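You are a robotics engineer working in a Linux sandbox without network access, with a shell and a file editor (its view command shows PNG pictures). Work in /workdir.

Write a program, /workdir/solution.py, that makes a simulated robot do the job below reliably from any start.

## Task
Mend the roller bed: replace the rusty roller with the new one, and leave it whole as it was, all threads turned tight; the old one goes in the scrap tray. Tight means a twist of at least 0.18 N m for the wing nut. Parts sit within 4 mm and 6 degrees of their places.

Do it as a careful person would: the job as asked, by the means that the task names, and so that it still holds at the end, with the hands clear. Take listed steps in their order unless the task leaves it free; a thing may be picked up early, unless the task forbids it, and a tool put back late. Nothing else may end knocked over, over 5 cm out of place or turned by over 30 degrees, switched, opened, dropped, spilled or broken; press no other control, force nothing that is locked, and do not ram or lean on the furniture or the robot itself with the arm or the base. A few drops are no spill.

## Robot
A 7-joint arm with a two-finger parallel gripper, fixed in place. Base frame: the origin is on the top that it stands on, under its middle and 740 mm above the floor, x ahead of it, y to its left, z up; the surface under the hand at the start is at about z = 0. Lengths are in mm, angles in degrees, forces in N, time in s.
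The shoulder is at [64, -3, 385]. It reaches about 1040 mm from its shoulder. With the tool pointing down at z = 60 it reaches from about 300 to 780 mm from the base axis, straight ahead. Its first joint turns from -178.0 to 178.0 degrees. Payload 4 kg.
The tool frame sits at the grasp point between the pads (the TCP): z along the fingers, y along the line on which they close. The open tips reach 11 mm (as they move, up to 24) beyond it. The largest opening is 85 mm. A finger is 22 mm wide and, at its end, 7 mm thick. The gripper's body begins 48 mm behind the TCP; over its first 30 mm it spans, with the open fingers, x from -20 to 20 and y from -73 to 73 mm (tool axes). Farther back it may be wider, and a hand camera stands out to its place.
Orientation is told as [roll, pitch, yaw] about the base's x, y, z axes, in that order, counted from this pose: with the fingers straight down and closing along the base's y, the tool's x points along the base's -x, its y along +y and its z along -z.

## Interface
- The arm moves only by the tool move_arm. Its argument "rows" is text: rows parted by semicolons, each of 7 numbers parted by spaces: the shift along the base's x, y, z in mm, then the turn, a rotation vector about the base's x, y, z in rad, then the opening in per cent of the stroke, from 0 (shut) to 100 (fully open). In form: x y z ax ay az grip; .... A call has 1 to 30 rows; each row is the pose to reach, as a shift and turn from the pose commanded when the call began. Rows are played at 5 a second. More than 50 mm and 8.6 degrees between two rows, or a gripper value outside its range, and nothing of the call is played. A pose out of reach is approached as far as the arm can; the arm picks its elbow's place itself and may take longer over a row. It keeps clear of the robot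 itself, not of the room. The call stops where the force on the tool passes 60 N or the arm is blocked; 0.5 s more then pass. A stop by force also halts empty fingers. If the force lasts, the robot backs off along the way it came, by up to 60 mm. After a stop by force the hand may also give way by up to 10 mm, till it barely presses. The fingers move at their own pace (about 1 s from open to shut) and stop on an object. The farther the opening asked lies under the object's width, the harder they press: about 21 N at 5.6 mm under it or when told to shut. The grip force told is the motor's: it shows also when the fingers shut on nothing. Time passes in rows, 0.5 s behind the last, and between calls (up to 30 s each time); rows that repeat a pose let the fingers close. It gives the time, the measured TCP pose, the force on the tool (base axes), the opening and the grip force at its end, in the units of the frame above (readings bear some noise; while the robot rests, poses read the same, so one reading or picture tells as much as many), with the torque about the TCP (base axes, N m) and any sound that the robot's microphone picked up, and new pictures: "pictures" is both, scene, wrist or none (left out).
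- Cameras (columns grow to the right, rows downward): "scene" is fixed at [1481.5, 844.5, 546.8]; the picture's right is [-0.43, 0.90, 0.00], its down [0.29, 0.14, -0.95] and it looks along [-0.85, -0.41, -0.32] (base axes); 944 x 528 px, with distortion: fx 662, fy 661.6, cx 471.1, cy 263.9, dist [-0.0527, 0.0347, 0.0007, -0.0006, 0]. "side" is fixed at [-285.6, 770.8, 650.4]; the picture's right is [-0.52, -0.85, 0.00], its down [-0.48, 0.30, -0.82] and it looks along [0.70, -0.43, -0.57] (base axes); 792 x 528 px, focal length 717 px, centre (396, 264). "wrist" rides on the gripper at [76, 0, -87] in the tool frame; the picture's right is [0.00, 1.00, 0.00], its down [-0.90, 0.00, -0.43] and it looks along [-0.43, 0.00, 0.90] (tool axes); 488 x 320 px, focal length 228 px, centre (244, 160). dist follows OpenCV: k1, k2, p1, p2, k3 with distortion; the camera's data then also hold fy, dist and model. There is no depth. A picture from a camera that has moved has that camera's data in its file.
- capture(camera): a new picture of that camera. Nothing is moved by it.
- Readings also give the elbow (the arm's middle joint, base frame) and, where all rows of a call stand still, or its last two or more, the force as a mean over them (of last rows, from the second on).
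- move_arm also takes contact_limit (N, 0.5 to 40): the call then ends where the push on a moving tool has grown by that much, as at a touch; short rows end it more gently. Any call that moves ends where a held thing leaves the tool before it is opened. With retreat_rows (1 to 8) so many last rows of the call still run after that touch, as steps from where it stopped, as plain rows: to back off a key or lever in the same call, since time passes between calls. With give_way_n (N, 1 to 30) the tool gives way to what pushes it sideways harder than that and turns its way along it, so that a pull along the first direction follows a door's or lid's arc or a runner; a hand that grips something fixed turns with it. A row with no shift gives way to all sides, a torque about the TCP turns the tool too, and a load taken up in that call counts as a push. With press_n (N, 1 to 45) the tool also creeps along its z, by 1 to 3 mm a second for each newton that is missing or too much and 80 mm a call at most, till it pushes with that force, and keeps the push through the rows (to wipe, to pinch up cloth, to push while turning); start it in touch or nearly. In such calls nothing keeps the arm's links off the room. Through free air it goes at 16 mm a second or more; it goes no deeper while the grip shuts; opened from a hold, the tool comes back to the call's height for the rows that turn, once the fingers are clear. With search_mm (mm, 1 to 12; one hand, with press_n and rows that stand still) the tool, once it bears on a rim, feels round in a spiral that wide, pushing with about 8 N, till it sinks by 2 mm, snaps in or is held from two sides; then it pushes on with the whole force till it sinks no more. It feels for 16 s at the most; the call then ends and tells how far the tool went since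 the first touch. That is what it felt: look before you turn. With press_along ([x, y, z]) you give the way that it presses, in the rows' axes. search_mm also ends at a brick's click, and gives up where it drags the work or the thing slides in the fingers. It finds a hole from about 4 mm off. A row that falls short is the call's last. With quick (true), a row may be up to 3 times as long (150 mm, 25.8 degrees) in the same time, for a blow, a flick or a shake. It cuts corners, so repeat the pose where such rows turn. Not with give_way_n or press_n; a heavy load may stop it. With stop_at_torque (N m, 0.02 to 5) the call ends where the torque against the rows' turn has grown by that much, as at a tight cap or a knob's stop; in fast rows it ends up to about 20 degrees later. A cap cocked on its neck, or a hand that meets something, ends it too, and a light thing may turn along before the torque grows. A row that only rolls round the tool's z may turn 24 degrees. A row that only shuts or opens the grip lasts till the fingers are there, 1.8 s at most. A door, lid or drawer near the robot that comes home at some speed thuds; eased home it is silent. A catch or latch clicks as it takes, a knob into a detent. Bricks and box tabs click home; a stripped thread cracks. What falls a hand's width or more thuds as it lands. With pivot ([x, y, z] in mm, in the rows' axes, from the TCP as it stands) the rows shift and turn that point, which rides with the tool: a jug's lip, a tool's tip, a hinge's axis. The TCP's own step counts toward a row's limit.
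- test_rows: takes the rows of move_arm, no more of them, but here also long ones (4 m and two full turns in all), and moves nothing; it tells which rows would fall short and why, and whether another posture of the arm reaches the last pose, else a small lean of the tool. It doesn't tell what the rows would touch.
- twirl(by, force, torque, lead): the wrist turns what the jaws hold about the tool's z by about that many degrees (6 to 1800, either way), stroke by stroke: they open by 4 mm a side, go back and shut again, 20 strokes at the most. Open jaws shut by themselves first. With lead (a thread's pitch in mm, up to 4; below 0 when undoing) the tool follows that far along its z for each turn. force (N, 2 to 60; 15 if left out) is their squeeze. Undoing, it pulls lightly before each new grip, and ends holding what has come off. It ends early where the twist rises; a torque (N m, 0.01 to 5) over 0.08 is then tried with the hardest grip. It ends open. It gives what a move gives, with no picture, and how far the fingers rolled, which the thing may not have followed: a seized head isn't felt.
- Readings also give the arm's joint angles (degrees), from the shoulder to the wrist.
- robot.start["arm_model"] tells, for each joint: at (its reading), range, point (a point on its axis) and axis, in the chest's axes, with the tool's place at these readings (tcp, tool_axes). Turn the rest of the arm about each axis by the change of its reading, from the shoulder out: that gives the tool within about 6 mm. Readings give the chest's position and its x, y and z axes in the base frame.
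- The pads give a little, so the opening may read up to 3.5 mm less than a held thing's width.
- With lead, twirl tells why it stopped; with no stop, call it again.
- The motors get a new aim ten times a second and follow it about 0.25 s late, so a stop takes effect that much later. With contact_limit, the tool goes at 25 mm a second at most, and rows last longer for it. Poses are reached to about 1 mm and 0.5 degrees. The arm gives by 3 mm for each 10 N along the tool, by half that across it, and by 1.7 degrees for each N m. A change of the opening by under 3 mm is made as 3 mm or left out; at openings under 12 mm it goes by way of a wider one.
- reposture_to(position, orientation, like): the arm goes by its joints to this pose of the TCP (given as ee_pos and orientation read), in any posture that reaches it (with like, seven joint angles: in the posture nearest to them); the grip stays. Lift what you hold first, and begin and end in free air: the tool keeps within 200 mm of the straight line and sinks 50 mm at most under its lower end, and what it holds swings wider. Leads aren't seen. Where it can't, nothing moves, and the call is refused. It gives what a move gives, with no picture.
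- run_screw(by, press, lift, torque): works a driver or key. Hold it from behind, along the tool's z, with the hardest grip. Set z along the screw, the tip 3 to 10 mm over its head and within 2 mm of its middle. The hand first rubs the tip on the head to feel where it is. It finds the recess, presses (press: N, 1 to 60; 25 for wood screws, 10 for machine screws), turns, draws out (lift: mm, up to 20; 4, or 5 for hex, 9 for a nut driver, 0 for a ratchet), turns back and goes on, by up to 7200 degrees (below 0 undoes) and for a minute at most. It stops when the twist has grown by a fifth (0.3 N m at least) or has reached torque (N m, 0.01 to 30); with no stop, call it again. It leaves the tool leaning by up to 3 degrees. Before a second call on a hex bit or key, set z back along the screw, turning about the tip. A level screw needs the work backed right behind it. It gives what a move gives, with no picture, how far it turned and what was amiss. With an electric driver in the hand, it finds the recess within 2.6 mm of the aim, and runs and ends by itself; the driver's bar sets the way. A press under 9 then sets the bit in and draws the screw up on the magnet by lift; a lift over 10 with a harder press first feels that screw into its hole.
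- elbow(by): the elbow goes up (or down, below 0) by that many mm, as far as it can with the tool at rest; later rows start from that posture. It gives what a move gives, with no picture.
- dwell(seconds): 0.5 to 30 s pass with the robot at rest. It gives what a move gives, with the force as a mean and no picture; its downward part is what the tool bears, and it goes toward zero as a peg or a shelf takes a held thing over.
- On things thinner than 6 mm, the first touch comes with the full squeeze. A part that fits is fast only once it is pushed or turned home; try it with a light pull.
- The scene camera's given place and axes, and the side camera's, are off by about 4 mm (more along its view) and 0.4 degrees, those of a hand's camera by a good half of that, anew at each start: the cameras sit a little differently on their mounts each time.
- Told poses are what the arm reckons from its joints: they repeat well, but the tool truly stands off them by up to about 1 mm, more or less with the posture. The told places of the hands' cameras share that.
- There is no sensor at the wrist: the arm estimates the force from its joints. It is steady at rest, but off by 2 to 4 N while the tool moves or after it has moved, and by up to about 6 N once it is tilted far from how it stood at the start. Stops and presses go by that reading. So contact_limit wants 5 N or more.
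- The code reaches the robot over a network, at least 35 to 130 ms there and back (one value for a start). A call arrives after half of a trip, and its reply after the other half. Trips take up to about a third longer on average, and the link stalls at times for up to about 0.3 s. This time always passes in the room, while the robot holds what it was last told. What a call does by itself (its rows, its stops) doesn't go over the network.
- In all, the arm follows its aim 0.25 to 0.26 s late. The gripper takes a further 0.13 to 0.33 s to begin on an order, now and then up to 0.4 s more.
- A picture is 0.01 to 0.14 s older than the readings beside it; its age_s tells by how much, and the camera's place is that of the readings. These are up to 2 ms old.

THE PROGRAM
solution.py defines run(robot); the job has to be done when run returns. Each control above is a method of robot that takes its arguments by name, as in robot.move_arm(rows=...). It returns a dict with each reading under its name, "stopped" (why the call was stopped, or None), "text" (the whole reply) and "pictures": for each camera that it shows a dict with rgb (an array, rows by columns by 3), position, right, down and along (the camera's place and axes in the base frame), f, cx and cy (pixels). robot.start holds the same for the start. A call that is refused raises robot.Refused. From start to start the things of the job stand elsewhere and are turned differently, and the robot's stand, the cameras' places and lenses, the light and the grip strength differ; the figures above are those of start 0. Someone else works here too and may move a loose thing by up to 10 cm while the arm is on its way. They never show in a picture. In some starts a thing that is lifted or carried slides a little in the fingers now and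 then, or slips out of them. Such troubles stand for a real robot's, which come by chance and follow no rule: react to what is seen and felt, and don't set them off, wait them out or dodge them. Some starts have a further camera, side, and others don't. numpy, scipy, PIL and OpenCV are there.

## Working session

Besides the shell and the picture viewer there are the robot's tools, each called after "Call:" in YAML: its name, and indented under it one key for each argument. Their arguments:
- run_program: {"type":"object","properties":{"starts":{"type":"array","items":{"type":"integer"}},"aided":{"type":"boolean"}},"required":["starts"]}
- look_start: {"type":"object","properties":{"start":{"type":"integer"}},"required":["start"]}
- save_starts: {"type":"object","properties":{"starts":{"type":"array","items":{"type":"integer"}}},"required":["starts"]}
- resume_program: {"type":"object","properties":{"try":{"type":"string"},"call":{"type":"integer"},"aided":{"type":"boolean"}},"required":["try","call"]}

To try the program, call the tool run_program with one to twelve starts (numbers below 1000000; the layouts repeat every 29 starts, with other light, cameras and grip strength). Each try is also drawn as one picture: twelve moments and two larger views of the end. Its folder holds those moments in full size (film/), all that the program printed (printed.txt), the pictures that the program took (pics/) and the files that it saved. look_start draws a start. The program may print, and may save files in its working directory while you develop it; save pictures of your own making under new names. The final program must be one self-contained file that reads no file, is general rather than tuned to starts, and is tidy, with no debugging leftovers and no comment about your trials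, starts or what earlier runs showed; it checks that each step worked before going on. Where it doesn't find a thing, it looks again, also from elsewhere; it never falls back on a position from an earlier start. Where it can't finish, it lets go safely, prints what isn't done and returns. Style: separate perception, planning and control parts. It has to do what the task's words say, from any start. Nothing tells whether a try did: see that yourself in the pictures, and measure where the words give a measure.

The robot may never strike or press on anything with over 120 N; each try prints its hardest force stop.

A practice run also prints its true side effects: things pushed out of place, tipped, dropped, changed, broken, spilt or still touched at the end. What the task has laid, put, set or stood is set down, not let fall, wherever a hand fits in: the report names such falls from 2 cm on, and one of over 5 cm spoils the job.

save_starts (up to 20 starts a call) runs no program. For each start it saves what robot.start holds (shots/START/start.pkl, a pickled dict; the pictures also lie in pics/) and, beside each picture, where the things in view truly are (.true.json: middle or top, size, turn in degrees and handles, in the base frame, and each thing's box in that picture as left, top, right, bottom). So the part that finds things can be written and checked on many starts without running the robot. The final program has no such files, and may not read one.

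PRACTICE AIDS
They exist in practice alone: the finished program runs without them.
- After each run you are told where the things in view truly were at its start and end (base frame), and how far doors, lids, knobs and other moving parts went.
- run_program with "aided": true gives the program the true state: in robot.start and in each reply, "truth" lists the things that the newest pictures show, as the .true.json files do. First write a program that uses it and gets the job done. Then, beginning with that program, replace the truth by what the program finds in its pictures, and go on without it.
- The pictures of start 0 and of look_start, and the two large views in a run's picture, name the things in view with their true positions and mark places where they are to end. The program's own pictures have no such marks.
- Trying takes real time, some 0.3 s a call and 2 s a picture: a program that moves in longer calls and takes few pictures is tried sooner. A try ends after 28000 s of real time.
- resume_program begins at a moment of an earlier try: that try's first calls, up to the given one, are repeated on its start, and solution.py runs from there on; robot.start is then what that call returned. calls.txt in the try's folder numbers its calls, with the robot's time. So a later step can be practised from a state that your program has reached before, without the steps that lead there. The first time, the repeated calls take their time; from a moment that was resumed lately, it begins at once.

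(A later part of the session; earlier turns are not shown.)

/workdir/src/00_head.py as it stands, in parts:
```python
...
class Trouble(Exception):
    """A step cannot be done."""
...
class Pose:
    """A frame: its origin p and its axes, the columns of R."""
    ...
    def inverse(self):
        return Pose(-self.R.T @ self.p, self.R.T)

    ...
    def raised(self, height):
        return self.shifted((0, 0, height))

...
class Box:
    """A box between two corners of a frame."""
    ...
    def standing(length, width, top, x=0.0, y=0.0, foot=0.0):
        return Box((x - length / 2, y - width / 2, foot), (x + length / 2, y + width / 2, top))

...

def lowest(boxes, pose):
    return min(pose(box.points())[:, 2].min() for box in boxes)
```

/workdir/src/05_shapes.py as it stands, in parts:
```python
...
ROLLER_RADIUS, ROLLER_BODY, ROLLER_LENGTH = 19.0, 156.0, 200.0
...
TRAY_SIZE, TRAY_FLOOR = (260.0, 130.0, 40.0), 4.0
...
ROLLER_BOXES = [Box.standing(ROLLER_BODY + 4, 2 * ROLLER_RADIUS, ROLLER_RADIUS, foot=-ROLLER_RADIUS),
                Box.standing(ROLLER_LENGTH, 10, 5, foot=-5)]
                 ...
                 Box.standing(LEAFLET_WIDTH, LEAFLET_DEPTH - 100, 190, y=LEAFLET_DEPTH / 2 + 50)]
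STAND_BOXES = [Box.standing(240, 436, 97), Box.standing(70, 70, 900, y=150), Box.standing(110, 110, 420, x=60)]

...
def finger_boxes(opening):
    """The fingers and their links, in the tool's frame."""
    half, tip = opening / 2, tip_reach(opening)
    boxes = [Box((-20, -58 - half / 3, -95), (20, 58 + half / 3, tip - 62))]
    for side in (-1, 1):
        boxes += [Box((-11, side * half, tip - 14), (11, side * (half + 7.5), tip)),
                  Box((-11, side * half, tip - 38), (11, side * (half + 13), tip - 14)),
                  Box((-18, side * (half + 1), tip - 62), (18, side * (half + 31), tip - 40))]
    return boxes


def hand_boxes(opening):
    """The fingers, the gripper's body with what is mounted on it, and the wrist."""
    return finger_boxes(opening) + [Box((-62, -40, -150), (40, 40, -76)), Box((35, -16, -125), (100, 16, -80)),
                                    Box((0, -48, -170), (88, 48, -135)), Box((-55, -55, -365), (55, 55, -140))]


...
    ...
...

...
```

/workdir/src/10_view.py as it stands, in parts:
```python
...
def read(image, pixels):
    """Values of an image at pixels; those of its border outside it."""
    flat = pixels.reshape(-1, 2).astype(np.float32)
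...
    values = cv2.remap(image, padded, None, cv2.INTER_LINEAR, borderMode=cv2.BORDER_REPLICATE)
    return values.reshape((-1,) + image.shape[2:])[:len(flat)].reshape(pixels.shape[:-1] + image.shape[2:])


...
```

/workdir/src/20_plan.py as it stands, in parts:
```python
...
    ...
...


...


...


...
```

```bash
            Edges("white", tips, (1, 0, 0), np.sign(tips) * (0, 1, 0))]


def tray_outline(eye):
    return [edges.facing_away(eye) for edges in rectangle("red", *TRAY_SIZE, corner=15)]


def rest_outline(eye):
    return rectangle("rust", *REST_SIZE)


def leaflet_outline(eye):
    """The foot and the lower sides of the sheet. Its frame lies at the middle of its foot, y to its back."""
    slope = turn("x", -LEAFLET_LEAN)[:, 2]
    foot = Edges("white", grid(np.linspace(-0.48, 0.48, 40) * LEAFLET_WIDTH, [0], [2]), (1, 0, 0), (0, -1, 0))
    return [foot] + [Edges("white", np.outer(np.linspace(10, 200, 20), slope) + (side * LEAFLET_WIDTH / 2, 0, 0),
                           slope, (side, 0, 0)) for side in (-1, 1)]


@dataclass(frozen=True, eq=False)
class Kind:
    """What things of one sort share."""
    name: str
    boxes: list
    outline: object
    grain: float                # the step of a search for it
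    width: float = 0.0          # between the pads
    grip: tuple = (0, 0, 0)     # the TCP's usual place in its frame
    round: bool = False

    @property
    def lying_z(self):
        """The height of its frame over what it lies on."""
        return ROLLER_RADIUS if self.round else 0.0


NUT = Kind("wing nut", [Box.standing(*NUT_SIZE)], nut_outline, 2.2, 16.7, (0, 0, 26))
GUIDE = Kind("side guide", [Box.standing(*GUIDE_SIZE)], guide_outline, 7, 24, (0, 0, 30))
BRIDGE = Kind("bridge", [Box.standing(*BRIDGE_SIZE)], bridge_outline, 9, 32, (16, 0, 32))
NEW_ROLLER = Kind("new roller", ROLLER_BOXES, lambda eye: roller_outline("steel", eye), 11, 38, (4, 0, 10), True)
RUSTY_ROLLER = Kind("rusty roller", ROLLER_BOXES, lambda eye: roller_outline("rust", eye), 11, 38, (4, 0, 10), True)
TRAY = Kind("scrap tray", TRAY_BOXES, tray_outline, 20)
REST = Kind("roller rest", REST_BOXES, rest_outline, 8)
LEAFLET = Kind("leaflet", LEAFLET_BOXES, leaflet_outline, 20)


@dataclass(eq=False)
class Thing:
    """One thing of the job: where it is, where it belongs on the bed and where it is to wait."""
    kind: Kind
    pose: Pose
    seat: Pose = None
    parking: Pose = None

    @property
    def boxes(self):
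        return moved(self.kind.boxes, self.pose)

    @property
    def seated(self):
        return self.pose is self.seat
E
cat > src/10_view.py <<'E'


# ======================================================================================
# Perception: pictures
# ======================================================================================

def ramp(value, low, high):
    return np.clip((value - low) / (high - low), 0.0, 1.0)


def band(value, low, high, soft):
    return ramp(value, low - soft, low) * ramp(value, high + soft, high)


def read(image, pixels):
    """Values of an image at pixels; those of its border outside it."""
    flat = pixels.reshape(-1, 2).astype(np.float32)
    padded = np.pad(flat, ((0, 1024 - len(flat) % 1024), (0, 0))).reshape(-1, 1024, 2)
    values = cv2.remap(image, padded, None, cv2.INTER_LINEAR, borderMode=cv2.BORDER_REPLICATE)
    return values.reshape((-1,) + image.shape[2:])[:len(flat)].reshape(pixels.shape[:-1] + image.shape[2:])


class View:
    """A picture with its camera. `mount` corrects the told place of the camera."""

    TONES = {"white": (0.1, 0.3, 0.6), "yellow": (0.5, 0.5, -1.0), "steel": (-0.6, 0.3, 1.0),
             "rust": (1.0, -0.6, -0.4), "red": (1.0, -0.7, -0.3)}

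    def __init__(self, picture, mount=np.zeros(6)):
        self.rgb = np.asarray(picture["rgb"], np.float32) / 255
        axes = np.column_stack([picture[k] for k in ("right", "down", "along")])
        self.told = Pose(picture["position"], Rotation.from_matrix(axes).as_matrix())
        self.set_mount(mount)
        self.focal = np.array([picture["f"], picture.get("fy", picture["f"])])
        self.centre = np.array([picture["cx"], picture["cy"]]) - 0.5
        self.dist = np.array(picture["dist"], float)[:5] if "dist" in picture else None
        self.clear = np.pad(np.ones(np.subtract(self.rgb.shape[:2], 2), np.float32), 1)
        self._tones, self._colours = {}, {}

    def set_mount(self, mount):
        self.mount, self.camera = mount, self.told.nudged(mount)

    def without(self, boxes):
        """This view less the parts that the boxes cover."""
        view = copy.copy(self)
        view.clear = self.clear.copy()
        for box in boxes:
            points = box.points(5)
            points = points[self.camera.local(points)[:, 2] > 10]
            if len(points):
                cv2.fillConvexPoly(view.clear, cv2.convexHull(np.round(self.project(points)).astype(np.int32)), 0)
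        return view

    def project(self, points):
        """Pixels of points; those behind the camera land far outside the picture."""
        q = self.camera.local(points)
        depth = np.where(q[..., 2] > 1, q[..., 2], np.nan)
        x, y = q[..., 0] / depth, q[..., 1] / depth
        if self.dist is not None:
            k1, k2, p1, p2, k3 = self.dist
            r2 = x * x + y * y
            gain = 1 + r2 * (k1 + r2 * (k2 + r2 * k3))
            x, y = (x * gain + 2 * p1 * x * y + p2 * (r2 + 2 * x * x),
                    y * gain + p1 * (r2 + 2 * y * y) + 2 * p2 * x * y)
        pixels = np.stack([x, y], -1) * self.focal + self.centre
        return np.clip(np.nan_to_num(pixels, nan=-1e4), -1e4, 1e4)

    def on_plane(self, pixels, z):
        """Where the rays of pixels meet a level plane."""
        xy = (np.asarray(pixels, float).reshape(-1, 2) - self.centre) / self.focal
        if self.dist is not None:
            xy = cv2.undistortPoints(xy[:, None], np.eye(3), self.dist)[:, 0]
        rays = np.column_stack([xy, np.ones(len(xy))]) @ self.camera.R.T
        return self.camera.p + rays * (z - self.camera.p[2]) / np.minimum(rays[:, 2:], -1e-3)

    def sample(self, image, points):
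        return read(image, self.project(points))

    def sees(self, points):
        return self.sample(self.clear, points) > 0.99

    def tone(self, name):
        """A grey picture in which things of one kind stand out bright."""
        if name not in self._tones:
            self._tones[name] = self.rgb @ np.float32(self.TONES[name])
        return self._tones[name]

    def colour(self, name):
        """How well each pixel has a named colour, from 0 to 1."""
        if not self._colours:
            hue, sat, val = cv2.split(cv2.cvtColor(cv2.GaussianBlur(self.rgb, (0, 0), 0.7), cv2.COLOR_RGB2HSV))
            hue = wrap(hue)
            self._colours.update(yellow=band(hue, 36, 58, 6) * ramp(sat, 0.3, 0.45) * ramp(val, 0.2, 0.35),
                                 rust=band(hue, 8, 28, 5) * ramp(sat, 0.45, 0.58) * ramp(val, 0.1, 0.18),
                                 white=ramp(sat, 0.25, 0.15) * ramp(val, 0.45, 0.65))
        return (self._colours[name] * self.clear).astype(np.float32)


def colour_share(views, name, points):
    """For sets of points (last but one axis), the mean of a colour in the view that shows most of it."""
    return np.max([view.sample(view.colour(name), points).mean(-1) for view in views], 0)


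def blobs(mask, least):
    """Pixel lists (column, row) of the connected patches of a mask, largest first."""
    count, labels, stats, _ = cv2.connectedComponentsWithStats(mask.astype(np.uint8))
    order = sorted(range(1, count), key=lambda i: -stats[i, cv2.CC_STAT_AREA])
    return [np.argwhere(labels == i)[:, ::-1] for i in order if stats[i, cv2.CC_STAT_AREA] >= least]
E
cat > src/11_fit.py <<'E'


# ======================================================================================
# Perception: finding a shape and fitting its edges
# ======================================================================================

def climb(score, start, steps, rounds):
    """Improve a level pose (x, y, yaw) by ever finer searches around it."""
    best, steps = np.array(start, float), np.array(steps, float)
    around = grid(*[np.arange(-2, 3)] * 3)
    for _ in range(rounds):
        poses = best + around * steps
        values = score(poses) - 1e-6 * np.abs(around).sum(1)
        best, steps = poses[np.argmax(values)], steps / 2
    return best, float(values.max())


def spot(views, kind, centres, z, count=4):
    """The level poses near the given centres at which a thing's outline best fits the pictures."""
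    groups = kind.outline(np.array([0.0, 0.0, 1e5]))
    points = np.concatenate([edges.points for edges in groups]) + (0, 0, z)
    outs = np.concatenate([edges.outs for edges in groups])
    images = [np.where(view.clear > 0, view.tone(groups[0].tone), np.float32(np.nan)) for view in views]

    def score(poses, step, most):
        some = np.unique(np.linspace(0, len(points) - 1, most).astype(int))
        inner, outer = (placed(poses, points[some] + way * step * outs[some]) for way in (-1, 1))
        falls = [view.sample(image, inner) - view.sample(image, outer) for view, image in zip(views, images)]
        return sum(np.nan_to_num(ramp(fall, 0.02, 0.15) - 0.35).mean(1) for fall in falls)

    grain = kind.grain
    steps = np.array([grain, grain, np.degrees(grain / np.linalg.norm(points[:, :2], axis=1).max())])
    poses = with_yaws(centres, np.arange(0, 360 if kind is LEAFLET else 180, 1.5 * steps[2]))
    scores = np.concatenate([score(poses[i:i + 4000], grain, 32) for i in range(0, len(poses), 4000)])
    found = []
    while len(found) < count and scores.max() > 0:
        start = poses[np.argmax(scores)]
        scores[np.linalg.norm(poses[:, :2] - start[:2], axis=1) < 3 * grain] = 0
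        start, _ = climb(lambda p: score(p, 0.6 * grain, 120), start, steps / 2, 2)
        found.append(climb(lambda p: score(p, 0.3 * grain, 120), start, steps / 4, 2))
    return [Pose.flat(*pose, z) for pose, _ in sorted(found, key=lambda f: -f[1])]


def match_edges(view, pose, edges, span):
    """For the edge points in sight: the points, where the picture's edge lies, its normal and its strength."""
    seen = edges.moved(pose)
    pixels = view.project(seen.points)
    run = view.project(seen.points + 0.5 * seen.runs) - pixels
    run /= np.linalg.norm(run, axis=1, keepdims=True) + 1e-9
    normal = run[:, ::-1] * (1, -1)
    normal *= np.sign(np.sum(normal * (view.project(seen.points + 0.5 * seen.outs) - pixels), 1))[:, None]
    keep = np.min([read(view.clear, pixels + k * normal) for k in (-2, 2)], 0) > 0.99
    pixels, run, normal = pixels[keep], run[keep], normal[keep]
    steps = np.arange(-span - 1, span + 1.1, 0.5)
    lines = pixels[:, None] + steps[:, None] * normal[:, None]
    profile = np.mean([read(view.tone(edges.tone), lines + k * run[:, None]) for k in (-0.7, 0, 0.7)], 0)
    fall, steps = profile[:, :-2] - profile[:, 2:], steps[1:-1]
    peak = 1 + np.argmax((fall * np.exp(-0.5 * (steps / span) ** 2))[:, 1:-1], 1)
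    before, top, after = (fall[np.arange(len(peak)), peak + k] for k in (-1, 0, 1))
    offset = steps[peak] + np.clip(0.25 * (after - before) / np.maximum(2 * top - before - after, 1e-6), -0.5, 0.5)
    return edges.points[keep], pixels + offset[:, None] * normal, normal, ramp(top, 0.015, 0.08)


def fit_edges(views, outline, pose, slack, spans=(8, 4, 2), mount_slack=None):
    """Refine a pose, and on request the camera mount that the views share, by the thing's edges.

    `outline(eye)` gives the thing's Edges; the slacks are the expected errors along and about each axis.
    Returns the pose and how well the pictures bear it out, from 0 to 1.
    """
    scale = np.r_[slack, np.zeros(6) if mount_slack is None else mount_slack]
    free, state, mount = np.flatnonzero(scale), np.zeros(12), views[0].mount

    def apply(values):
        for view in views if mount_slack is not None else ():
            view.set_mount(mount + values[6:])
        return pose.nudged(values[:6])

    def misses(values):
        at = apply(values)
        return np.concatenate([np.sum((view.project(at(points)) - found) * normal, 1)
                               for view, (points, found, normal, _) in matches])

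    for span in spans:
        at = apply(state)
        matches = [(view, match_edges(view, at, edges, span))
                   for view in views for edges in outline(at.local(view.camera.p)) if len(edges.points)]
        matches = [(view, match) for view, match in matches if len(match[0]) >= 5]
        if len(matches) < 2:
            return at, 0.0
        strength = np.concatenate([match[3] for _, match in matches])
        for tolerance in (span / 2, span / 4, span / 4):
            miss = misses(state)
            slopes = np.column_stack([(misses(state + 0.01 * np.eye(12)[i]) - miss) / 0.01 for i in free])
            weighted = slopes.T * strength / (1 + (miss / tolerance) ** 2) ** 2
            prior = scale[free] ** -2.0
            state[free] -= np.linalg.solve(weighted @ slopes + np.diag(prior), weighted @ miss + prior * state[free])
    borne_out = (np.abs(misses(state)) < 1.3) & (strength > 0.25)
    groups = np.split(borne_out, np.cumsum([len(match[0]) for _, match in matches])[:-1])
    return apply(state), float(np.mean([group.mean() for group in groups]))
E
cat > src/12_find.py <<'E'


# ======================================================================================
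# Perception: the things of the job
# ======================================================================================

SURE = 0.68
MOUNT_SLACK = (2.5, 2.5, 2.5, 0.3, 0.3, 0.3)


def spot_bed(views):
    """Rough poses that the whole bed may have, the likeliest first, from its bridge and guides."""
    bridge = grid([-9, 9], np.linspace(-80, 80, 9), [BRIDGE_TOP - 4])
    beside = grid([-45, 45], np.linspace(-60, 60, 4), [BRIDGE_TOP + 12])
    along = np.r_[np.linspace(-142, -40, 5), np.linspace(40, 142, 5)]
    guides = grid(along, [-RAIL_Y, RAIL_Y], [GUIDE_TOP - 3])
    outside = np.r_[grid(along, [-RAIL_Y - 30, RAIL_Y + 30], [GUIDE_TOP]),
                    grid([-170, 170], [-RAIL_Y, RAIL_Y], [GUIDE_TOP])]

    def score(view, poses):
        def share(name, points):
            return colour_share([view], name, placed(poses, points))
        return (share("yellow", bridge) + share("white", guides)
                - 0.3 * share("yellow", beside) - 0.5 * share("white", outside)) / 2

    found = []
    for view in views:
        for blob in blobs(view.colour("yellow") > 0.5, 60)[:4]:
            centre = view.on_plane(blob, BRIDGE_TOP - 5).mean(0)
            if 200 < np.hypot(*centre[:2]) < 1000:
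                poses = with_yaws(disc(centre, 60, 12), np.arange(0, 180, 5))
                start = poses[np.argmax(score(view, poses))]
                found.append(climb(lambda p: score(view, p), start, (6, 6, 2.5), 4))
    found.sort(key=lambda f: -f[1])
    return [Pose.flat(*pose) for pose, quality in found if quality > 0.45]


def find_bed(view):
    """The bed's pose in one view from above, or None."""
    for rough in spot_bed([view]):
        pose, quality = fit_edges([view], bed_outline, rough, (10, 10, 3, 0, 0, 5), spans=(8, 6, 4, 2))
        if quality > 0.5:
            return pose.at_height(0)
    return None


def calibrate(views, bed):
    """The bed's exact pose and the hand camera's mount, from views of the bed from several sides."""
    bed, quality = fit_edges(views, bed_outline, bed, (5, 5, 1, 0, 0, 2), mount_slack=MOUNT_SLACK)
    if quality < 0.55:
        raise Trouble("the bed does not look as it should")
    return bed, views[0].mount


def find_rusty_slot(views, bed):
    """Where along the bed the rusty roller lies."""
    tops = np.array([grid(x + np.array([-8, 0, 8]), np.linspace(-60, 60, 9), [SLOT_Z + 17]) for x in SLOTS_X])
    rust = colour_share(views, "rust", bed(tops))
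    if rust.max() < 0.3:
        raise Trouble("no roller of the bed looks rusty")
    return SLOTS_X[int(np.argmax(rust))]


def find_wings(view, seat):
    """The way in which the wings of a nut on its stud point."""
    yaws = np.arange(0.0, 180.0, 3.0)
    poses = with_yaws(seat.p[None], yaws)
    wings, beside = (placed(poses, grid([-17, -15, -13, 13, 15, 17], across, [seat.p[2] + NUT_SIZE[2] - 1]))
                     for across in ([-0.7, 0.7], [-5, 5]))
    image = -view.tone("yellow")
    contrast = np.abs(view.sample(image, wings).reshape(len(yaws), 6, 2).mean(2)
                      - view.sample(image, beside).reshape(len(yaws), 6, 2).mean(2)).mean(1)
    return float(yaws[np.argmax(contrast)])


def lying_slack(kind):
    """How far off a thing that lies somewhere may be from a first guess."""
    return (8, 8, 6, 0, 2, 5) if kind.round else (8, 8, 0.5, 0, 0, 8)


def search(views, kind, centre, radius, support=0.0, sure=SURE):
    """The pose of a thing that lies within a radius of a point, or None."""
    guesses = spot(views[:3], kind, disc(centre, radius, 1.25 * kind.grain), support + kind.lying_z)
    fits = [fit_edges(views, kind.outline, guess, lying_slack(kind), spans=(6, 4, 2)) for guess in guesses]
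    pose, quality = max(fits, key=lambda fit: fit[1], default=(None, 0))
    return pose if quality > sure else None


def recheck(views, kind, pose):
    """The exact pose of a thing that should lie about here, or None if it does not."""
    pose, quality = fit_edges(views, kind.outline, pose, lying_slack(kind))
    return pose if quality > SURE else None


def find_in_hand(view, tool, kind, hold):
    """The pose of a held thing in the tool's frame, where it may have slid from `hold`; None if unclear."""
    slack = (5, 0.5, 3, 0, 4, 10 if kind is NUT else 0.7)
    best = fit_edges([view], kind.outline, tool @ hold, slack)
    for along, down, tilt in itertools.product((0, -5, 5, -10, 10), (0, 6), (0, -8, 8)):
        if best[1] > 0.8:
            break
        slid = tool @ Pose((along, 0, down), turn("y", tilt)) @ hold
        best = max(best, fit_edges([view], kind.outline, slid, slack), key=lambda fit: fit[1])
    return tool.inverse() @ best[0] if best[1] > SURE else None


class Bench:
    """A map of the bench top around the bed: how far it reaches and where it was seen bare."""

    CELL, REACH = 4.0, 520.0

    def __init__(self, views, bed):
        self.corner = bed.p[:2] - self.REACH
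        offsets = np.arange(0, 2 * self.REACH, self.CELL)
        points = grid(self.corner[0] + offsets, self.corner[1] + offsets, [0]).reshape(len(offsets), -1, 3)
        points = points.transpose(1, 0, 2)
        bare = np.zeros(points.shape[:2], bool)
        guides = bed(grid([-110, -80, -50, 50, 80, 110], [-RAIL_Y, RAIL_Y], [GUIDE_TOP]))
        for view in views:
            if view.sees(guides).sum() >= 3:
                white = np.median(view.sample(view.rgb, guides[view.sees(guides)]), 0)
                red, green, blue = np.moveaxis(view.sample(cv2.blur(view.rgb, (3, 3)), points) / white + 0.01, -1, 0)
                warmth = np.log(red / blue)
                bare |= view.sees(points) & (warmth > 0.14) & (warmth < 0.65) & (red > green) & (red > 0.08) & (red < 0.7)
        self.bare = ndimage.binary_closing(ndimage.binary_opening(bare, iterations=2), iterations=2)
        patches = blobs(self.bare, 300)
        if not patches:
            raise Trouble("no free bench is in sight")
        self.top = np.zeros(bare.shape, np.uint8)
        cv2.fillConvexPoly(self.top, cv2.convexHull(np.concatenate(patches).astype(np.int32)), 1)

    def cells(self, points):
        return (points[..., :2] - self.corner) / self.CELL

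    def distance_map(self, inside):
        """For each cell, how far it lies within a region."""
        return (ndimage.distance_transform_edt(np.pad(inside, 1))[1:-1, 1:-1] * self.CELL - self.CELL / 2).astype(np.float32)

    def room_map(self, boxes):
        """For each cell, how far it lies from the boxes, seen from above."""
        free = np.ones(self.top.shape, np.uint8)
        for box in boxes:
            cv2.fillConvexPoly(free, cv2.convexHull(np.round(self.cells(box.points())).astype(np.int32)), 0)
        return self.distance_map(free)
E
cat > src/20_plan.py <<'E'


# ======================================================================================
# Planning: reach, room and paths
# ======================================================================================

TOOL_DOWN = np.diag([-1.0, 1.0, -1.0])
SHOULDER, WRIST_TO_TCP = np.array([60.0, 0.0, 385.0]), 309.5
LEAST_REACH, EASY_REACH, MOST_REACH, MOST_WRIST_ANGLE = 262.0, 690.0, 722.0, 135.0
HOVER = 45.0


def bearing(point):
    return float(np.degrees(np.arctan2(point[1] - SHOULDER[1], point[0] - SHOULDER[0])))


def hand_down(point, heading):
    """The tool pointing down, with its camera side toward `heading`."""
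    return Pose(point, turn("z", heading + 180) @ TOOL_DOWN)


def wrist_angle(tool):
    """About how far the last joint stands from the middle of its range."""
    return wrap(tool.yaw - bearing(tool.p))


def strain(tool):
    """How hard a pose is for the arm: 0 if easy, infinite if it is out of reach."""
    wrist = tool((0, 0, -WRIST_TO_TCP))
    reach, angle = np.linalg.norm(wrist - SHOULDER), abs(wrist_angle(tool))
    least = LEAST_REACH + (40 if 75 < bearing(wrist) < 135 else 0)
    if np.hypot(*(wrist - SHOULDER)[:2]) < least or reach > MOST_REACH or angle > MOST_WRIST_ANGLE:
        return np.inf
    return 0.5 * max(0.0, reach - EASY_REACH) + 0.3 * max(0.0, least + 40 - reach) + 0.5 * max(0.0, angle - 100)


class Solids:
    """Boxes, stacked for quick tests."""

    def __init__(self, boxes):
        self.centres = np.array([box.frame((box.low + box.high) / 2) for box in boxes])
        self.axes = np.array([box.frame.R for box in boxes])
        self.halves = np.array([(box.high - box.low) / 2 for box in boxes])

    def gap(self, pose, fixed):
        """The least gap between these boxes, riding on a pose, and fixed ones; below 0 if they meet."""
        axes = pose.R @ self.axes
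        apart = fixed.centres - pose(self.centres)[:, None]
        cosines = np.abs(axes.transpose(0, 2, 1)[:, None] @ fixed.axes)
        own = np.abs(apart @ axes) - self.halves[:, None] - np.einsum("mfab,fb->mfa", cosines, fixed.halves)
        other = (np.abs(np.einsum("mfi,fib->mfb", apart, fixed.axes)) - fixed.halves
                 - np.einsum("mfab,ma->mfb", cosines, self.halves))
        return float(np.maximum(own.max(-1), other.max(-1)).min())


class World:
    """What is known of the work place."""

    def __init__(self):
        self.bed = self.bench = None
        self.fixed, self.things = list(STAND_BOXES), []

    def boxes(self, *without):
        return self.fixed + [box for thing in self.things if thing not in without for box in thing.boxes]

    def obstacles(self, *without):
        """All that the hand has to keep clear of, the bench top included."""
        return Solids(self.boxes(*without) + [Box.standing(4000, 4000, 0, foot=-100)])


def line(start, end, step=30.0):
    """Poses along a straight move."""
    count = int(max(1, np.ceil(start.distance(end) / step), np.ceil(start.angle(end) / 7)))
    return [start.toward(end, k / count) for k in range(1, count + 1)]


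def arc(start, end, step=30.0):
    """Poses along a move around the shoulder that turns the wrist the way its range allows."""
    swing = wrap(bearing(end.p) - bearing(start.p))
    spin = swing + wrist_angle(end) - wrist_angle(start)

    def swung(pose, around, about):
        return Pose(SHOULDER + turn("z", around) @ (pose.p - SHOULDER), turn("z", about) @ pose.R)

    rest = swung(end, -swing, -spin)
    radius = max(np.linalg.norm((pose.p - SHOULDER)[:2]) for pose in (start, end))
    length = np.hypot(start.distance(rest), np.radians(swing) * radius)
    count = int(max(1, np.ceil(length / step), np.ceil((abs(spin) + start.angle(rest)) / 7)))
    return [swung(start.toward(rest, t), swing * t, spin * t) for t in np.arange(1, count + 1) / count]


def plan_route(start, end, riding, obstacles):
    """The legs of the lowest free way from one pose to another: up, across and down."""
    riding, best = Solids(riding), (-np.inf, None)
    for height in np.arange(max(start.p[2], end.p[2]), 460, 10):
        above_start, above_end = start.at_height(height), end.at_height(height)
        across = arc(above_start, above_end, 12)
        wanted = min(10.0, riding.gap(start, obstacles), riding.gap(end, obstacles)) - 0.5
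        spare = min(riding.gap(pose, obstacles) for pose in across) - wanted
        best = max(best, (spare, (above_start, above_end)), key=lambda option: option[0])
        if spare >= 0:
            break
    if best[0] < -5:
        raise Trouble("there is no free way for the hand")
    above_start, above_end = best[1]
    legs = [(start, line(start, above_start)), (above_start, arc(above_start, above_end)), (above_end, line(above_end, end))]
    return [poses for begin, poses in legs if not begin.near(poses[-1], 0.2, 0.1)]


def cheapest(options, extra):
    """Of (cost, option) pairs, the option whose cost with the dearer test `extra` is least; None if none will do."""
    best, least = None, np.inf
    for cost, option in sorted(options, key=lambda pair: pair[0]):
        if cost >= least:
            break
        cost += extra(option)
        if cost < least:
            best, least = option, cost
    return best


def tightness(gap, least, easy):
    """The cost of a gap: 0 from `easy` on, infinite below `least`."""
    return np.inf if gap < least else 4.0 * max(0.0, easy - gap)


def plan_look(point, distance, heading, riding, obstacles):
    """A pose from which the hand camera sees a point, with its camera side as near `heading` as may be."""
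    options, riding = [], Solids(riding)
    outward = turn("z", bearing(point))
    for spin, lean, more in itertools.product(range(-180, 180, 30), (0, -12, 12, -24, -36), (0, 40, 80, 130, 200)):
        axes = outward @ turn("y", lean) @ outward.T @ hand_down(point, heading + spin).R
        tool = Pose(point, axes).backed(distance + more)
        options.append((0.2 * abs(spin) + 2 * abs(lean) + 0.5 * more + strain(tool), tool))
    return cheapest(options, lambda tool: tightness(riding.gap(tool, obstacles), 12, 12))


# ======================================================================================
# Planning: grips and places
# ======================================================================================

@dataclass
class Grip:
    """A way to take a thing: its pose, turned as its symmetry allows, and its pose in the tool's frame."""
    pose: Pose
    hold: Pose
    opening: float

    @property
    def tool(self):
        return self.pose @ self.hold.inverse()


def usual_hold(kind, along=0.0, higher=0.0, pitch=0.0):
    return hand_down(np.add(kind.grip, (along, 0, higher)), 0).turned("y", pitch).inverse()


def usual_opening(kind):
    return kind.width + (14 if kind.round else 18)


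def alike(kind, pose):
    """(cost, pose) for the poses in which a thing looks the same."""
    rolls = range(-36, 37, 4) if kind.round else [0]
    return [(1.5 * abs(roll) + flip / 18, pose.turned("z", flip).turned("x", roll)) for flip in (0, 180) for roll in rolls]


def level(kind, pose):
    """A roller's pose with its frame turned upright about its axis."""
    return pose.turned("x", -np.degrees(np.arctan2(pose.R[2, 1], pose.R[2, 2]))) if kind.round else pose


def hand_cost(tool, opening, obstacles):
    """The cost of bringing the open hand to a pose along its axis."""
    hand = Solids(hand_boxes(opening))
    room = min(hand.gap(tool.backed(back), obstacles) + 0.1 * back for back in (0, 15, 30, HOVER))
    return tightness(room, 1.0, 5.0)


def plan_grip(world, thing, goal=None):
    """The best free grip of a thing. With a goal, only grips with which it can also be set down there."""
    kind, options = thing.kind, []
    obstacles = world.obstacles(thing)
    shifts = {NUT: [0], GUIDE: [0, 25, 50, -25], BRIDGE: [0, 20, -32, -52]}.get(kind, [0, 12, 24, 36, 48])
    for along, higher, pitch in itertools.product(shifts, (0, 5) if kind.round else (0,), (0, -10, 10, -20, 20)):
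        hold = usual_hold(kind, along, higher, pitch)
        tool = hold.inverse()
        for cost, pose in alike(kind, thing.pose):
            cost += abs(along) * (1 if kind.round else 4) + 2 * higher + 2.5 * abs(pitch)
            cost += strain(pose @ tool) + strain((pose @ tool).backed(HOVER))
            options += [(cost + 2 * less, Grip(pose, hold, usual_opening(kind) - less)) for less in (0, 4, 8)]

    def extra(grip):
        cost = hand_cost(grip.tool, grip.opening, obstacles)
        if goal is not None and cost < np.inf and plan_setting(world, thing, grip.hold, goal) is None:
            cost += 300
        return cost

    return cheapest(options, extra)


def plan_setting(world, thing, hold, goal):
    """The pose, alike to `goal`, in which a held thing is best set down; None if there is none."""
    obstacles, tool = world.obstacles(thing), hold.inverse()
    options = [(cost + strain(pose @ tool) + strain((pose @ tool).raised(70)), pose) for cost, pose in alike(thing.kind, goal)]
    return cheapest(options, lambda pose: hand_cost(pose @ tool, thing.kind.width + 10, obstacles))


def plan_parking(world, thing, near):
    """A free place on the bench for a thing that leaves room for the others and for the hand at each."""
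    kind, bench = thing.kind, world.bench
    others = [other for other in world.things if other is not thing]
    waiting = [box for other in others if other.parking for box in moved(other.kind.boxes, other.parking)]
    hands = [box for other in others if other.kind.width for pose in (other.pose, other.parking) if pose
             for box in moved(finger_boxes(usual_opening(other.kind)), pose @ usual_hold(other.kind).inverse())]
    boxes = world.boxes(*([] if thing.seated else [thing])) + waiting
    room = bench.room_map(boxes + moved([Box.standing(GUIDE_SIZE[0], 2 * RAIL_Y, RAIL_TOP)], world.bed))
    edge = bench.distance_map(bench.top)

    centres = disc(world.bed.p, 460, 8)
    centres = centres[(read(room, bench.cells(centres)) > 15) & (read(edge, bench.cells(centres)) > 20)]
    poses = with_yaws(centres, near.yaw + np.arange(-90, 90, 30 if kind is NUT else 7.5))
    half = np.max([box.high for box in kind.boxes], 0)
    spine = bench.cells(placed(poses, grid(np.linspace(-1, 1, 13) * (half[0] - half[1] / 2), [0], [0])))
    spare_room, spare_edge = (read(distances, spine).min(1) - half[1] for distances in (room, edge))
    bare = read(bench.bare.astype(np.float32), spine).mean(1)
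    costs = (np.linalg.norm(poses[:, :2] - near.p[:2], axis=1) + 0.6 * np.abs(poses[:, 2] - near.yaw)
             + 4 * np.maximum(0, 32 - spare_room) + 4 * np.maximum(0, 50 - spare_edge) + 400 * (1 - bare))
    fit = (spare_room > 7) & (spare_edge > 12) & (bare > 0.6)

    obstacles, hands, body = Solids(boxes), Solids(hands), Solids(kind.boxes)
    hand, hold = Solids(hand_boxes(usual_opening(kind))), usual_hold(kind).inverse()

    def extra(row):
        pose = Pose.flat(*row, kind.lying_z)
        tools = [(strain(tool) + strain(tool.raised(130)), tool) for tool in (pose @ hold, pose.turned("z", 180) @ hold)]
        cost, tool = min(tools, key=lambda pair: pair[0])
        if cost == np.inf or body.gap(pose, hands) < 5:
            return np.inf
        return 2 * cost + tightness(hand.gap(tool, obstacles), 6, 20)

    best = cheapest(zip(costs[fit], poses[fit]), extra)
    if best is None:
        raise Trouble(f"there is no free place for the {kind.name}")
    return Pose.flat(*best, kind.lying_z)


def plan_scrapping(world, roller, hold, tray):
    """The pose in which a held roller is let go in the tray, as low as the fingers allow."""
    opening, tool = roller.kind.width + 10, hold.inverse()
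    hand, fingers = Solids(hand_boxes(opening)), finger_boxes(opening)
    body = Solids(moved(ROLLER_BOXES, Pose()))
    obstacles, walls = Solids(world.boxes(roller, tray) + tray.boxes[:4]), Solids(tray.boxes[:4])
    options = []
    for along, across in itertools.product((0, -8, 8, -16, 16), range(-32, 33, 8)):
        for cost, pose in alike(roller.kind, tray.pose @ Pose((along, across, TRAY_FLOOR + ROLLER_RADIUS))):
            cost += abs(along) + 0.5 * abs(across) + strain(pose @ tool) + strain((pose @ tool).raised(HOVER))
            options.append((cost, pose))

    def lifted(pose):
        return pose.raised(max(0.0, TRAY_FLOOR + 1.5 - lowest(fingers, pose @ tool)))

    def extra(pose):
        at = lifted(pose)
        return (tightness(hand.gap(at @ tool, obstacles), 3, 10) + tightness(body.gap(level(roller.kind, at), walls), 5, 12)
                + tightness(15 - at.distance(pose), 0, 8))

    best = cheapest(options, extra)
    if best is None:
        raise Trouble("the scrap tray is out of reach")
    return lifted(best)
E
cat > t10.py <<'E'
from lib import *
import sys
np.set_printoptions(precision=0,suppress=True,linewidth=200)
class FakeBench(Bench):
    def __init__(s,bed):
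        s.corner=bed.p[:2]-s.REACH; o=np.arange(0,2*s.REACH,s.CELL)
        P=bed.local(grid(s.corner[0]+o,s.corner[1]+o,[0]).reshape(len(o),-1,3).transpose(1,0,2))
        s.bare=(P[...,1]>-200)&(P[...,1]<420)&(abs(P[...,0])<480); s.top=s.bare.astype(np.uint8)
def world_of(i):
    T=util.load(i)[1]
    if i+29<40: T+=util.load(i+29)[1]
    for k,S in SV.items():
        if k==i: T+=[t for d in S['data'] for t in d['truth']]
    b=tr(T,'gauge bridge')[0]; bed=Pose.flat(*b['centre'][:2],b['yaw']); t=tr(T,'bed scrap')[0]
    if bed.local(t['top'])[0]<0: bed=bed.turned('z',180)
    w=World(); w.bed=bed; w.bench=FakeBench(bed); w.fixed+=moved(FRAME_BOXES,bed)+moved(REST_BOXES,bed@Pose.flat(-235,20,90))
    for x in (-96,-32,96): w.fixed+=moved(ROLLER_BOXES,bed@Pose.flat(x,0,90,47))
    for l in tr(T,'leaflet')[:1]: w.fixed+=moved(LEAFLET_BOXES,Pose.flat(*l['centre'][:2],l['yaw'])@Pose((0,-96.5,0)))
    def seated(k,p): p=bed@p; return Thing(k,p,p)
    r=(tr(T,'new roller') or [dict(centre=bed((-235,20,27)),yaw=bed.yaw)])[0]
    w.things=[seated(GUIDE,Pose((0,y,54))) for y in(-95,95)]+[seated(BRIDGE,Pose.flat(0,0,90,82))]+[seated(NUT,Pose((0,y,112))) for y in(-95,95)]+[seated(RUSTY_ROLLER,Pose.flat(32,0,90,47)),Thing(NEW_ROLLER,Pose.flat(*r['centre'][:2],r['yaw']+90,r['centre'][2])),Thing(TRAY,Pose.flat(*t['top'][:2],t['yaw']+90))]
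    return w
SV=dict(surveys())
def plot(w,extra=[]):
    im=np.full((380,560,3),255,np.uint8); f=lambda P:((w.bed.local(P)[:,:2]*(1,-1)+(560,500))/2).astype(np.int32)
    cv2.line(im,(0,350),(560,350),(0,0,0))
    for b in w.boxes(): cv2.polylines(im,[cv2.convexHull(f(b.points()))],True,(120,120,120))
    for b in extra: cv2.polylines(im,[cv2.convexHull(f(b.points()))],True,(0,0,255))
    return im
if __name__=='__main__':
  ims=[]
  for i in range(29):
    w=world_of(i); t0=time.time()
    try:
        for th in w.things[:5]: th.parking=plan_parking(w,th,th.pose)
        t1=time.time()
        for th in w.things[:5]: th.pose=th.parking
        rusty,new,tray=w.things[5:]
        g=plan_grip(w,rusty); sp=plan_scrapping(w,rusty,g.hold,tray); rusty.pose=sp; st=sp@g.hold.inverse()
        g2=plan_grip(w,new,rusty.seat)
        lean=lambda t:round(np.degrees(np.arccos(-t.R[2,2])))
        print(i,'scrap lean',lean(st),'drop',round(sp.p[2]-23),'| new lean',lean(g2.tool),g2.hold.p,g2.opening,round(hand_cost(g2.tool,g2.opening,w.obstacles(new))),plan_setting(w,new,g2.hold,rusty.seat) is not None,round(t1-t0,1),round(time.time()-t1,1))
        ims.append(plot(w,[b for th in w.things[:5] for b in th.boxes]+moved(finger_boxes(48)[1:],g2.tool)))
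    except Exception as e: print(i,'FAIL',repr(e)); ims.append(plot(w))
  mont.mont(ims,6,330,'v/a.png',list(range(29)))
E
python3 t10.py
```

```text
0 scrap lean 4 drop 0 | new lean 8 [-4.  0. 10.] 52 2 True 1.1 0.3
1 scrap lean 28 drop 7 | new lean 0 [-4.  0. 10.] 52 0 True 0.8 0.4
2 scrap lean 0 drop 0 | new lean 8 [-4.  0. 10.] 52 2 True 1.0 0.4
3 scrap lean 20 drop 3 | new lean 4 [-4.  0. 10.] 52 0 True 0.7 0.4
4 scrap lean 0 drop 0 | new lean 8 [-4.  0. 10.] 52 2 True 0.6 0.3
5 scrap lean 20 drop 3 | new lean 0 [-4.  0. 10.] 52 0 True 0.6 0.4
6 scrap lean 24 drop 5 | new lean 12 [-28.   0.  10.] 52 11 True 0.7 0.4
7 scrap lean 0 drop 0 | new lean 4 [-4.  0. 10.] 52 0 True 0.6 0.3
8 scrap lean 24 drop 5 | new lean 0 [-4.  0. 10.] 52 0 True 0.6 0.4
9 FAIL Trouble('the scrap tray is out of reach')
10 scrap lean 8 drop 0 | new lean 20 [-4.  0. 15.] 52 9 True 1.4 0.3
11 FAIL Trouble('the scrap tray is out of reach')
12 scrap lean 12 drop 0 | new lean 0 [-40.   0.  10.] 52 0 True 0.6 0.4
13 FAIL Trouble('the scrap tray is out of reach')
14 scrap lean 28 drop 7 | new lean 12 [-28.   0.  10.] 52 11 True 0.6 0.6
15 scrap lean 8 drop 0 | new lean 0 [-4.  0. 10.] 52 0 True 0.7 0.4
16 scrap lean 0 drop 0 | new lean 4 [-4.  0. 10.] 52 0 True 0.8 0.3
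17 scrap lean 24 drop 5 | new lean 0 [-4.  0. 10.] 52 0 True 0.7 0.5
18 scrap lean 0 drop 0 | new lean 8 [-4.  0. 10.] 52 2 True 1.2 0.4
19 scrap lean 0 drop 0 | new lean 20 [-4.  0. 15.] 52 9 True 0.9 0.4
20 scrap lean 28 drop 7 | new lean 0 [-28.   0.  10.] 52 4 True 0.5 0.4
21 scrap lean 0 drop 0 | new lean 0 [-28.   0.  15.] 52 10 True 0.7 0.4
22 scrap lean 0 drop 0 | new lean 4 [-4.  0. 10.] 52 0 True 0.8 0.3
23 scrap lean 28 drop 7 | new lean 4 [-40.   0.  10.] 48 9 True 0.8 0.7
24 FAIL Trouble('the scrap tray is out of reach')
25 scrap lean 0 drop 0 | new lean 8 [-4.  0. 10.] 52 2 True 0.6 0.4
26 scrap lean 28 drop 7 | new lean 0 [-4.  0. 10.] 52 1 True 0.5 0.5
27 scrap lean 28 drop 7 | new lean 4 [-4.  0. 15.] 52 6 True 0.6 0.4
28 scrap lean 0 drop 0 | new lean 8 [-4.  0. 10.] 52 2 True 0.9 0.4
```

View /workdir/v/a.png

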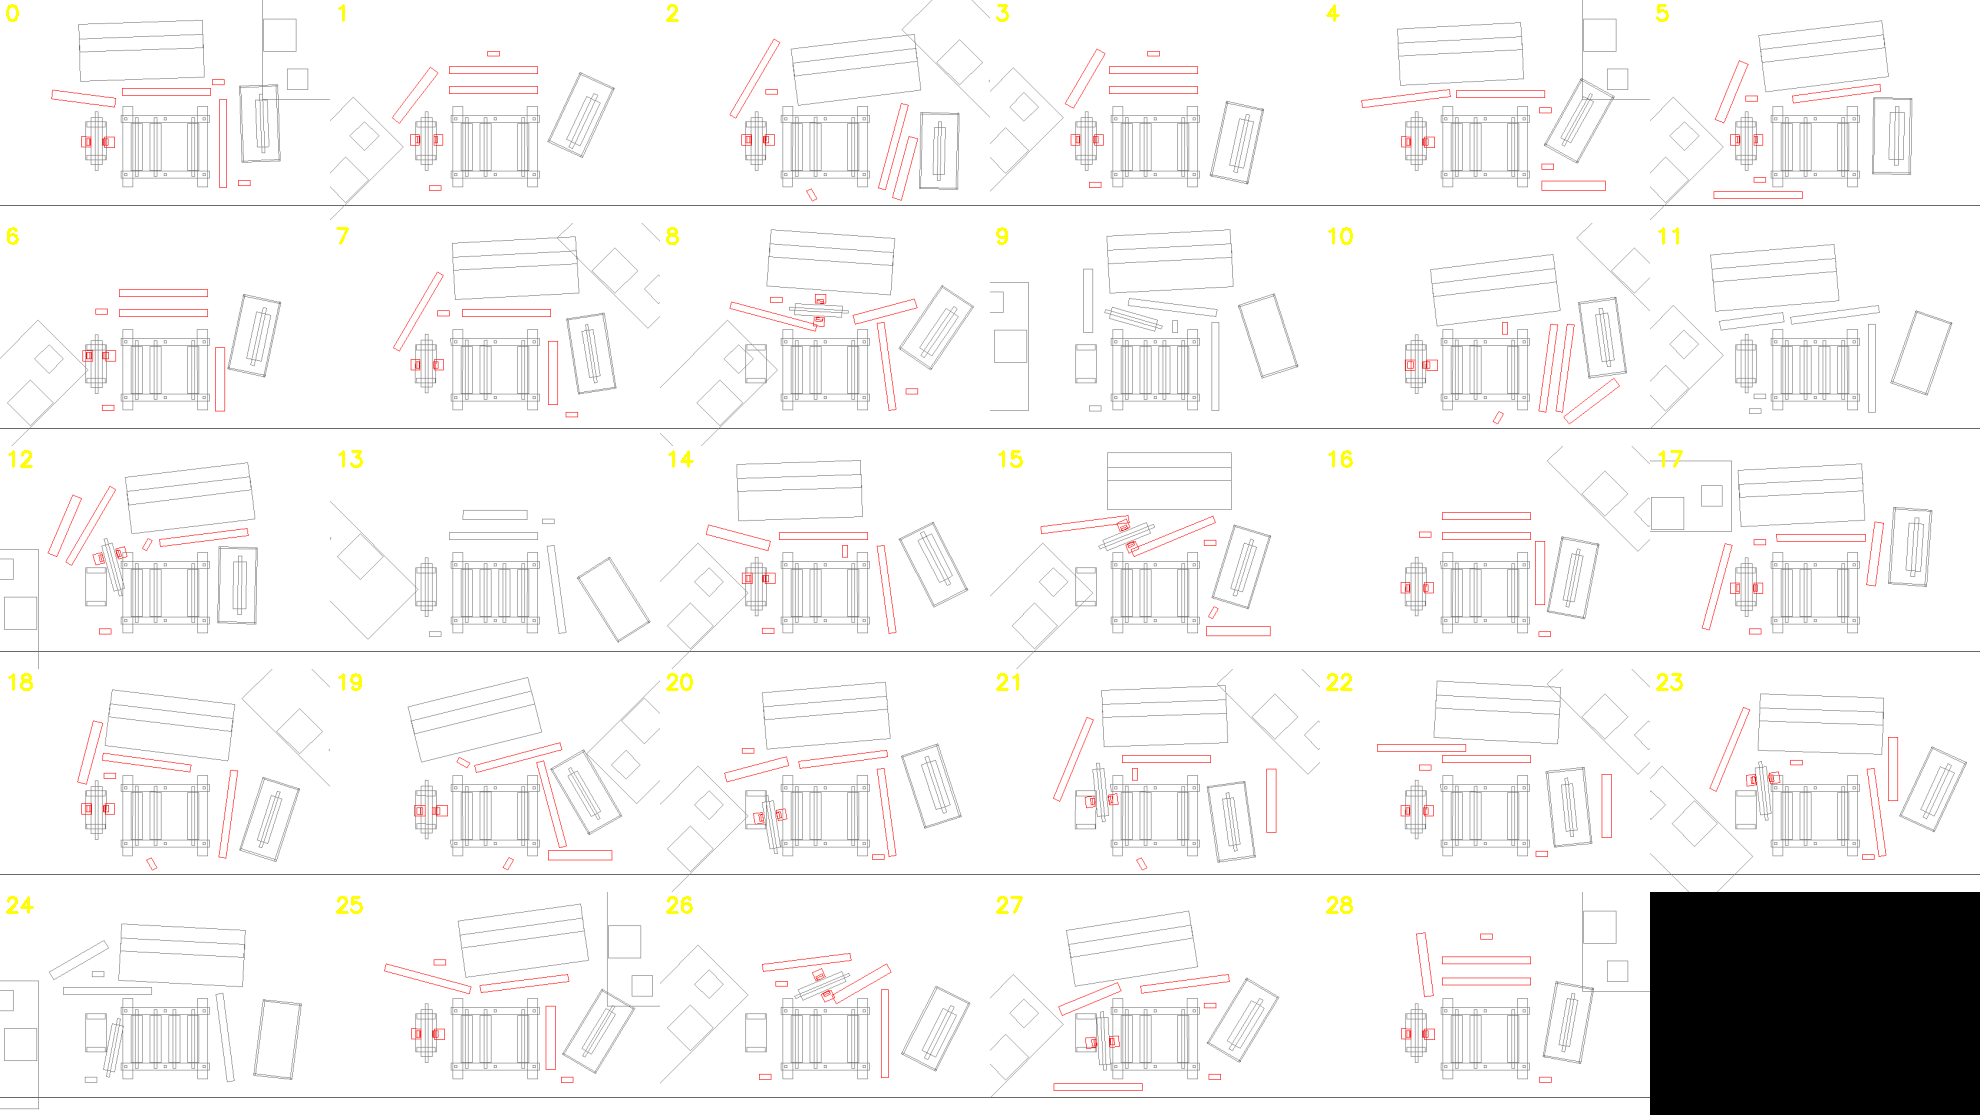

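```bash
cd /workdir && python3 - <<'E'
s=open('/workdir/src/05_shapes.py').read()
s=s.replace('''    boxes = [Box((-20, -58 - half / 3, -95), (20, 58 + half / 3, tip - 62))]
''','''    boxes = [Box((-20, -58 - half / 3, -95), (20, 58 + half / 3, tip - 75))]
''')
s=s.replace('''                  Box((-18, side * (half + 1), tip - 62), (18, side * (half + 31), tip - 40))]
''','''                  Box((-18, side * (half + 1), tip - 46), (18, side * (half + 22), tip - 38)),
                  Box((-18, side * (half + 1), tip - 75), (18, side * (half + 32), tip - 46))]
''')
s=s.replace("Box((-62, -40, -150), (40, 40, -76)), Box((35","Box((-20, -30, -76), (20, 30, -48)),\n                                    Box((-62, -40, -150), (40, 40, -76)), Box((35")
s=s.replace("STAND_BOXES = [Box.standing(240, 436, 97), ","STAND_BOXES = [Box.standing(240, 436, 97, foot=55), Box.standing(230, 230, 55),\n               ")
open('/workdir/src/05_shapes.py','w').write(s)
s=open('/workdir/src/20_plan.py').read()
i=s.index('def plan_scrapping')
s=s[:i]+'''def plan_scrapping(world, roller, hold, tray):
    """The pose in which a held roller is let go in the tray, as low as the leaning hand allows."""
    hand, body, tool = Solids(hand_boxes(roller.kind.width + 8)), Solids(ROLLER_BOXES), hold.inverse()
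    obstacles, walls = world.obstacles(roller), Solids(tray.boxes[:4])
    options = []
    for along, across in itertools.product((0, -8, 8, -16, 16), range(-32, 33, 8)):
        for cost, pose in alike(roller.kind, tray.pose @ Pose((along, across, TRAY_FLOOR + ROLLER_RADIUS))):
            cost += abs(along) + 0.5 * abs(across) + strain(pose @ tool) + strain((pose @ tool).raised(HOVER))
            if cost < np.inf:
                cost += tightness(body.gap(level(roller.kind, pose), walls), 5, 12)
                options += [(cost + 4 * lift, pose.raised(lift)) for lift in range(0, 18, 2)]
    best = cheapest(options, lambda pose: tightness(hand.gap(pose @ tool, obstacles), 1.5, 3))
    if best is None:
        raise Trouble("the scrap tray is out of reach")
    return best
'''
s=s.replace("rolls = range(-36, 37, 4) if","rolls = range(-39, 40, 3) if")
open('/workdir/src/20_plan.py','w').write(s)
s=open('/workdir/src/00_head.py').read()
i=s.index('\n\ndef lowest')
s=s[:i]
open('/workdir/src/00_head.py','w').write(s)
E
python3 t10.py | cut -c1-110
```

```text
0 scrap lean 3 drop 0 | new lean 6 [-4.  0. 10.] 52 0 True 1.2 0.6
1 scrap lean 36 drop 10 | new lean 0 [-4.  0. 10.] 52 0 True 0.8 0.7
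2 scrap lean 0 drop 0 | new lean 9 [-4.  0. 10.] 52 5 True 1.0 0.5
3 scrap lean 18 drop 4 | new lean 3 [-4.  0. 10.] 52 0 True 0.7 0.6
4 scrap lean 0 drop 0 | new lean 6 [-4.  0. 10.] 52 0 True 0.6 0.5
5 scrap lean 18 drop 4 | new lean 0 [-4.  0. 10.] 52 0 True 0.6 0.5
6 scrap lean 18 drop 4 | new lean 12 [-28.   0.  15.] 52 0 True 0.7 0.6
7 scrap lean 0 drop 0 | new lean 6 [-4.  0. 10.] 52 0 True 0.7 0.5
8 scrap lean 21 drop 6 | new lean 0 [-4.  0. 10.] 52 0 True 0.6 0.6
9 FAIL ValueError('cannot convert float NaN to integer')
10 scrap lean 9 drop 0 | new lean 21 [-4.  0. 15.] 52 11 True 1.4 0.6
11 scrap lean 39 drop 14 | new lean 3 [-4.  0. 10.] 52 0 True 0.6 0.6
12 scrap lean 9 drop 0 | new lean 0 [-40.   0.  10.] 52 0 True 0.7 0.7
13 FAIL Trouble('the scrap tray is out of reach')
14 scrap lean 36 drop 10 | new lean 12 [-28.   0.  15.] 52 0 True 0.7 1.0
15 scrap lean 9 drop 0 | new lean 0 [-4.  0. 10.] 52 0 True 0.8 0.5
16 scrap lean 0 drop 0 | new lean 6 [-4.  0. 10.] 52 0 True 0.7 0.5
17 scrap lean 24 drop 6 | new lean 0 [-4.  0. 10.] 52 0 True 0.7 0.8
18 scrap lean 0 drop 0 | new lean 9 [-4.  0. 10.] 52 5 True 1.4 0.6
19 scrap lean 6 drop 0 | new lean 18 [-4.  0. 15.] 52 5 True 0.6 0.6
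20 scrap lean 33 drop 10 | new lean 3 [-28.   0.  10.] 52 0 True 0.7 0.8
21 scrap lean 0 drop 0 | new lean 3 [-28.   0.  10.] 52 11 True 0.9 0.6
22 scrap lean 0 drop 0 | new lean 6 [-4.  0. 10.] 52 0 True 0.8 0.6
23 scrap lean 24 drop 6 | new lean 6 [-40.   0.  10.] 48 9 True 0.7 1.3
24 scrap lean 36 drop 10 | new lean 3 [-16.   0.  15.] 44 13 True 0.8 1.0
25 scrap lean 0 drop 0 | new lean 9 [-4.  0. 10.] 52 5 True 0.7 0.5
26 scrap lean 36 drop 10 | new lean 0 [-4.  0. 10.] 52 1 True 0.6 0.7
27 scrap lean 27 drop 8 | new lean 3 [-4.  0. 15.] 52 9 True 0.7 0.8
28 scrap lean 0 drop 0 | new lean 6 [-4.  0. 10.] 52 0 True 0.9 0.6/workdir/t10.py:41: RuntimeWarning: invalid value encountered in arccos
  lean=lambda t:round(np.degrees(np.arccos(-t.R[2,2])))
```

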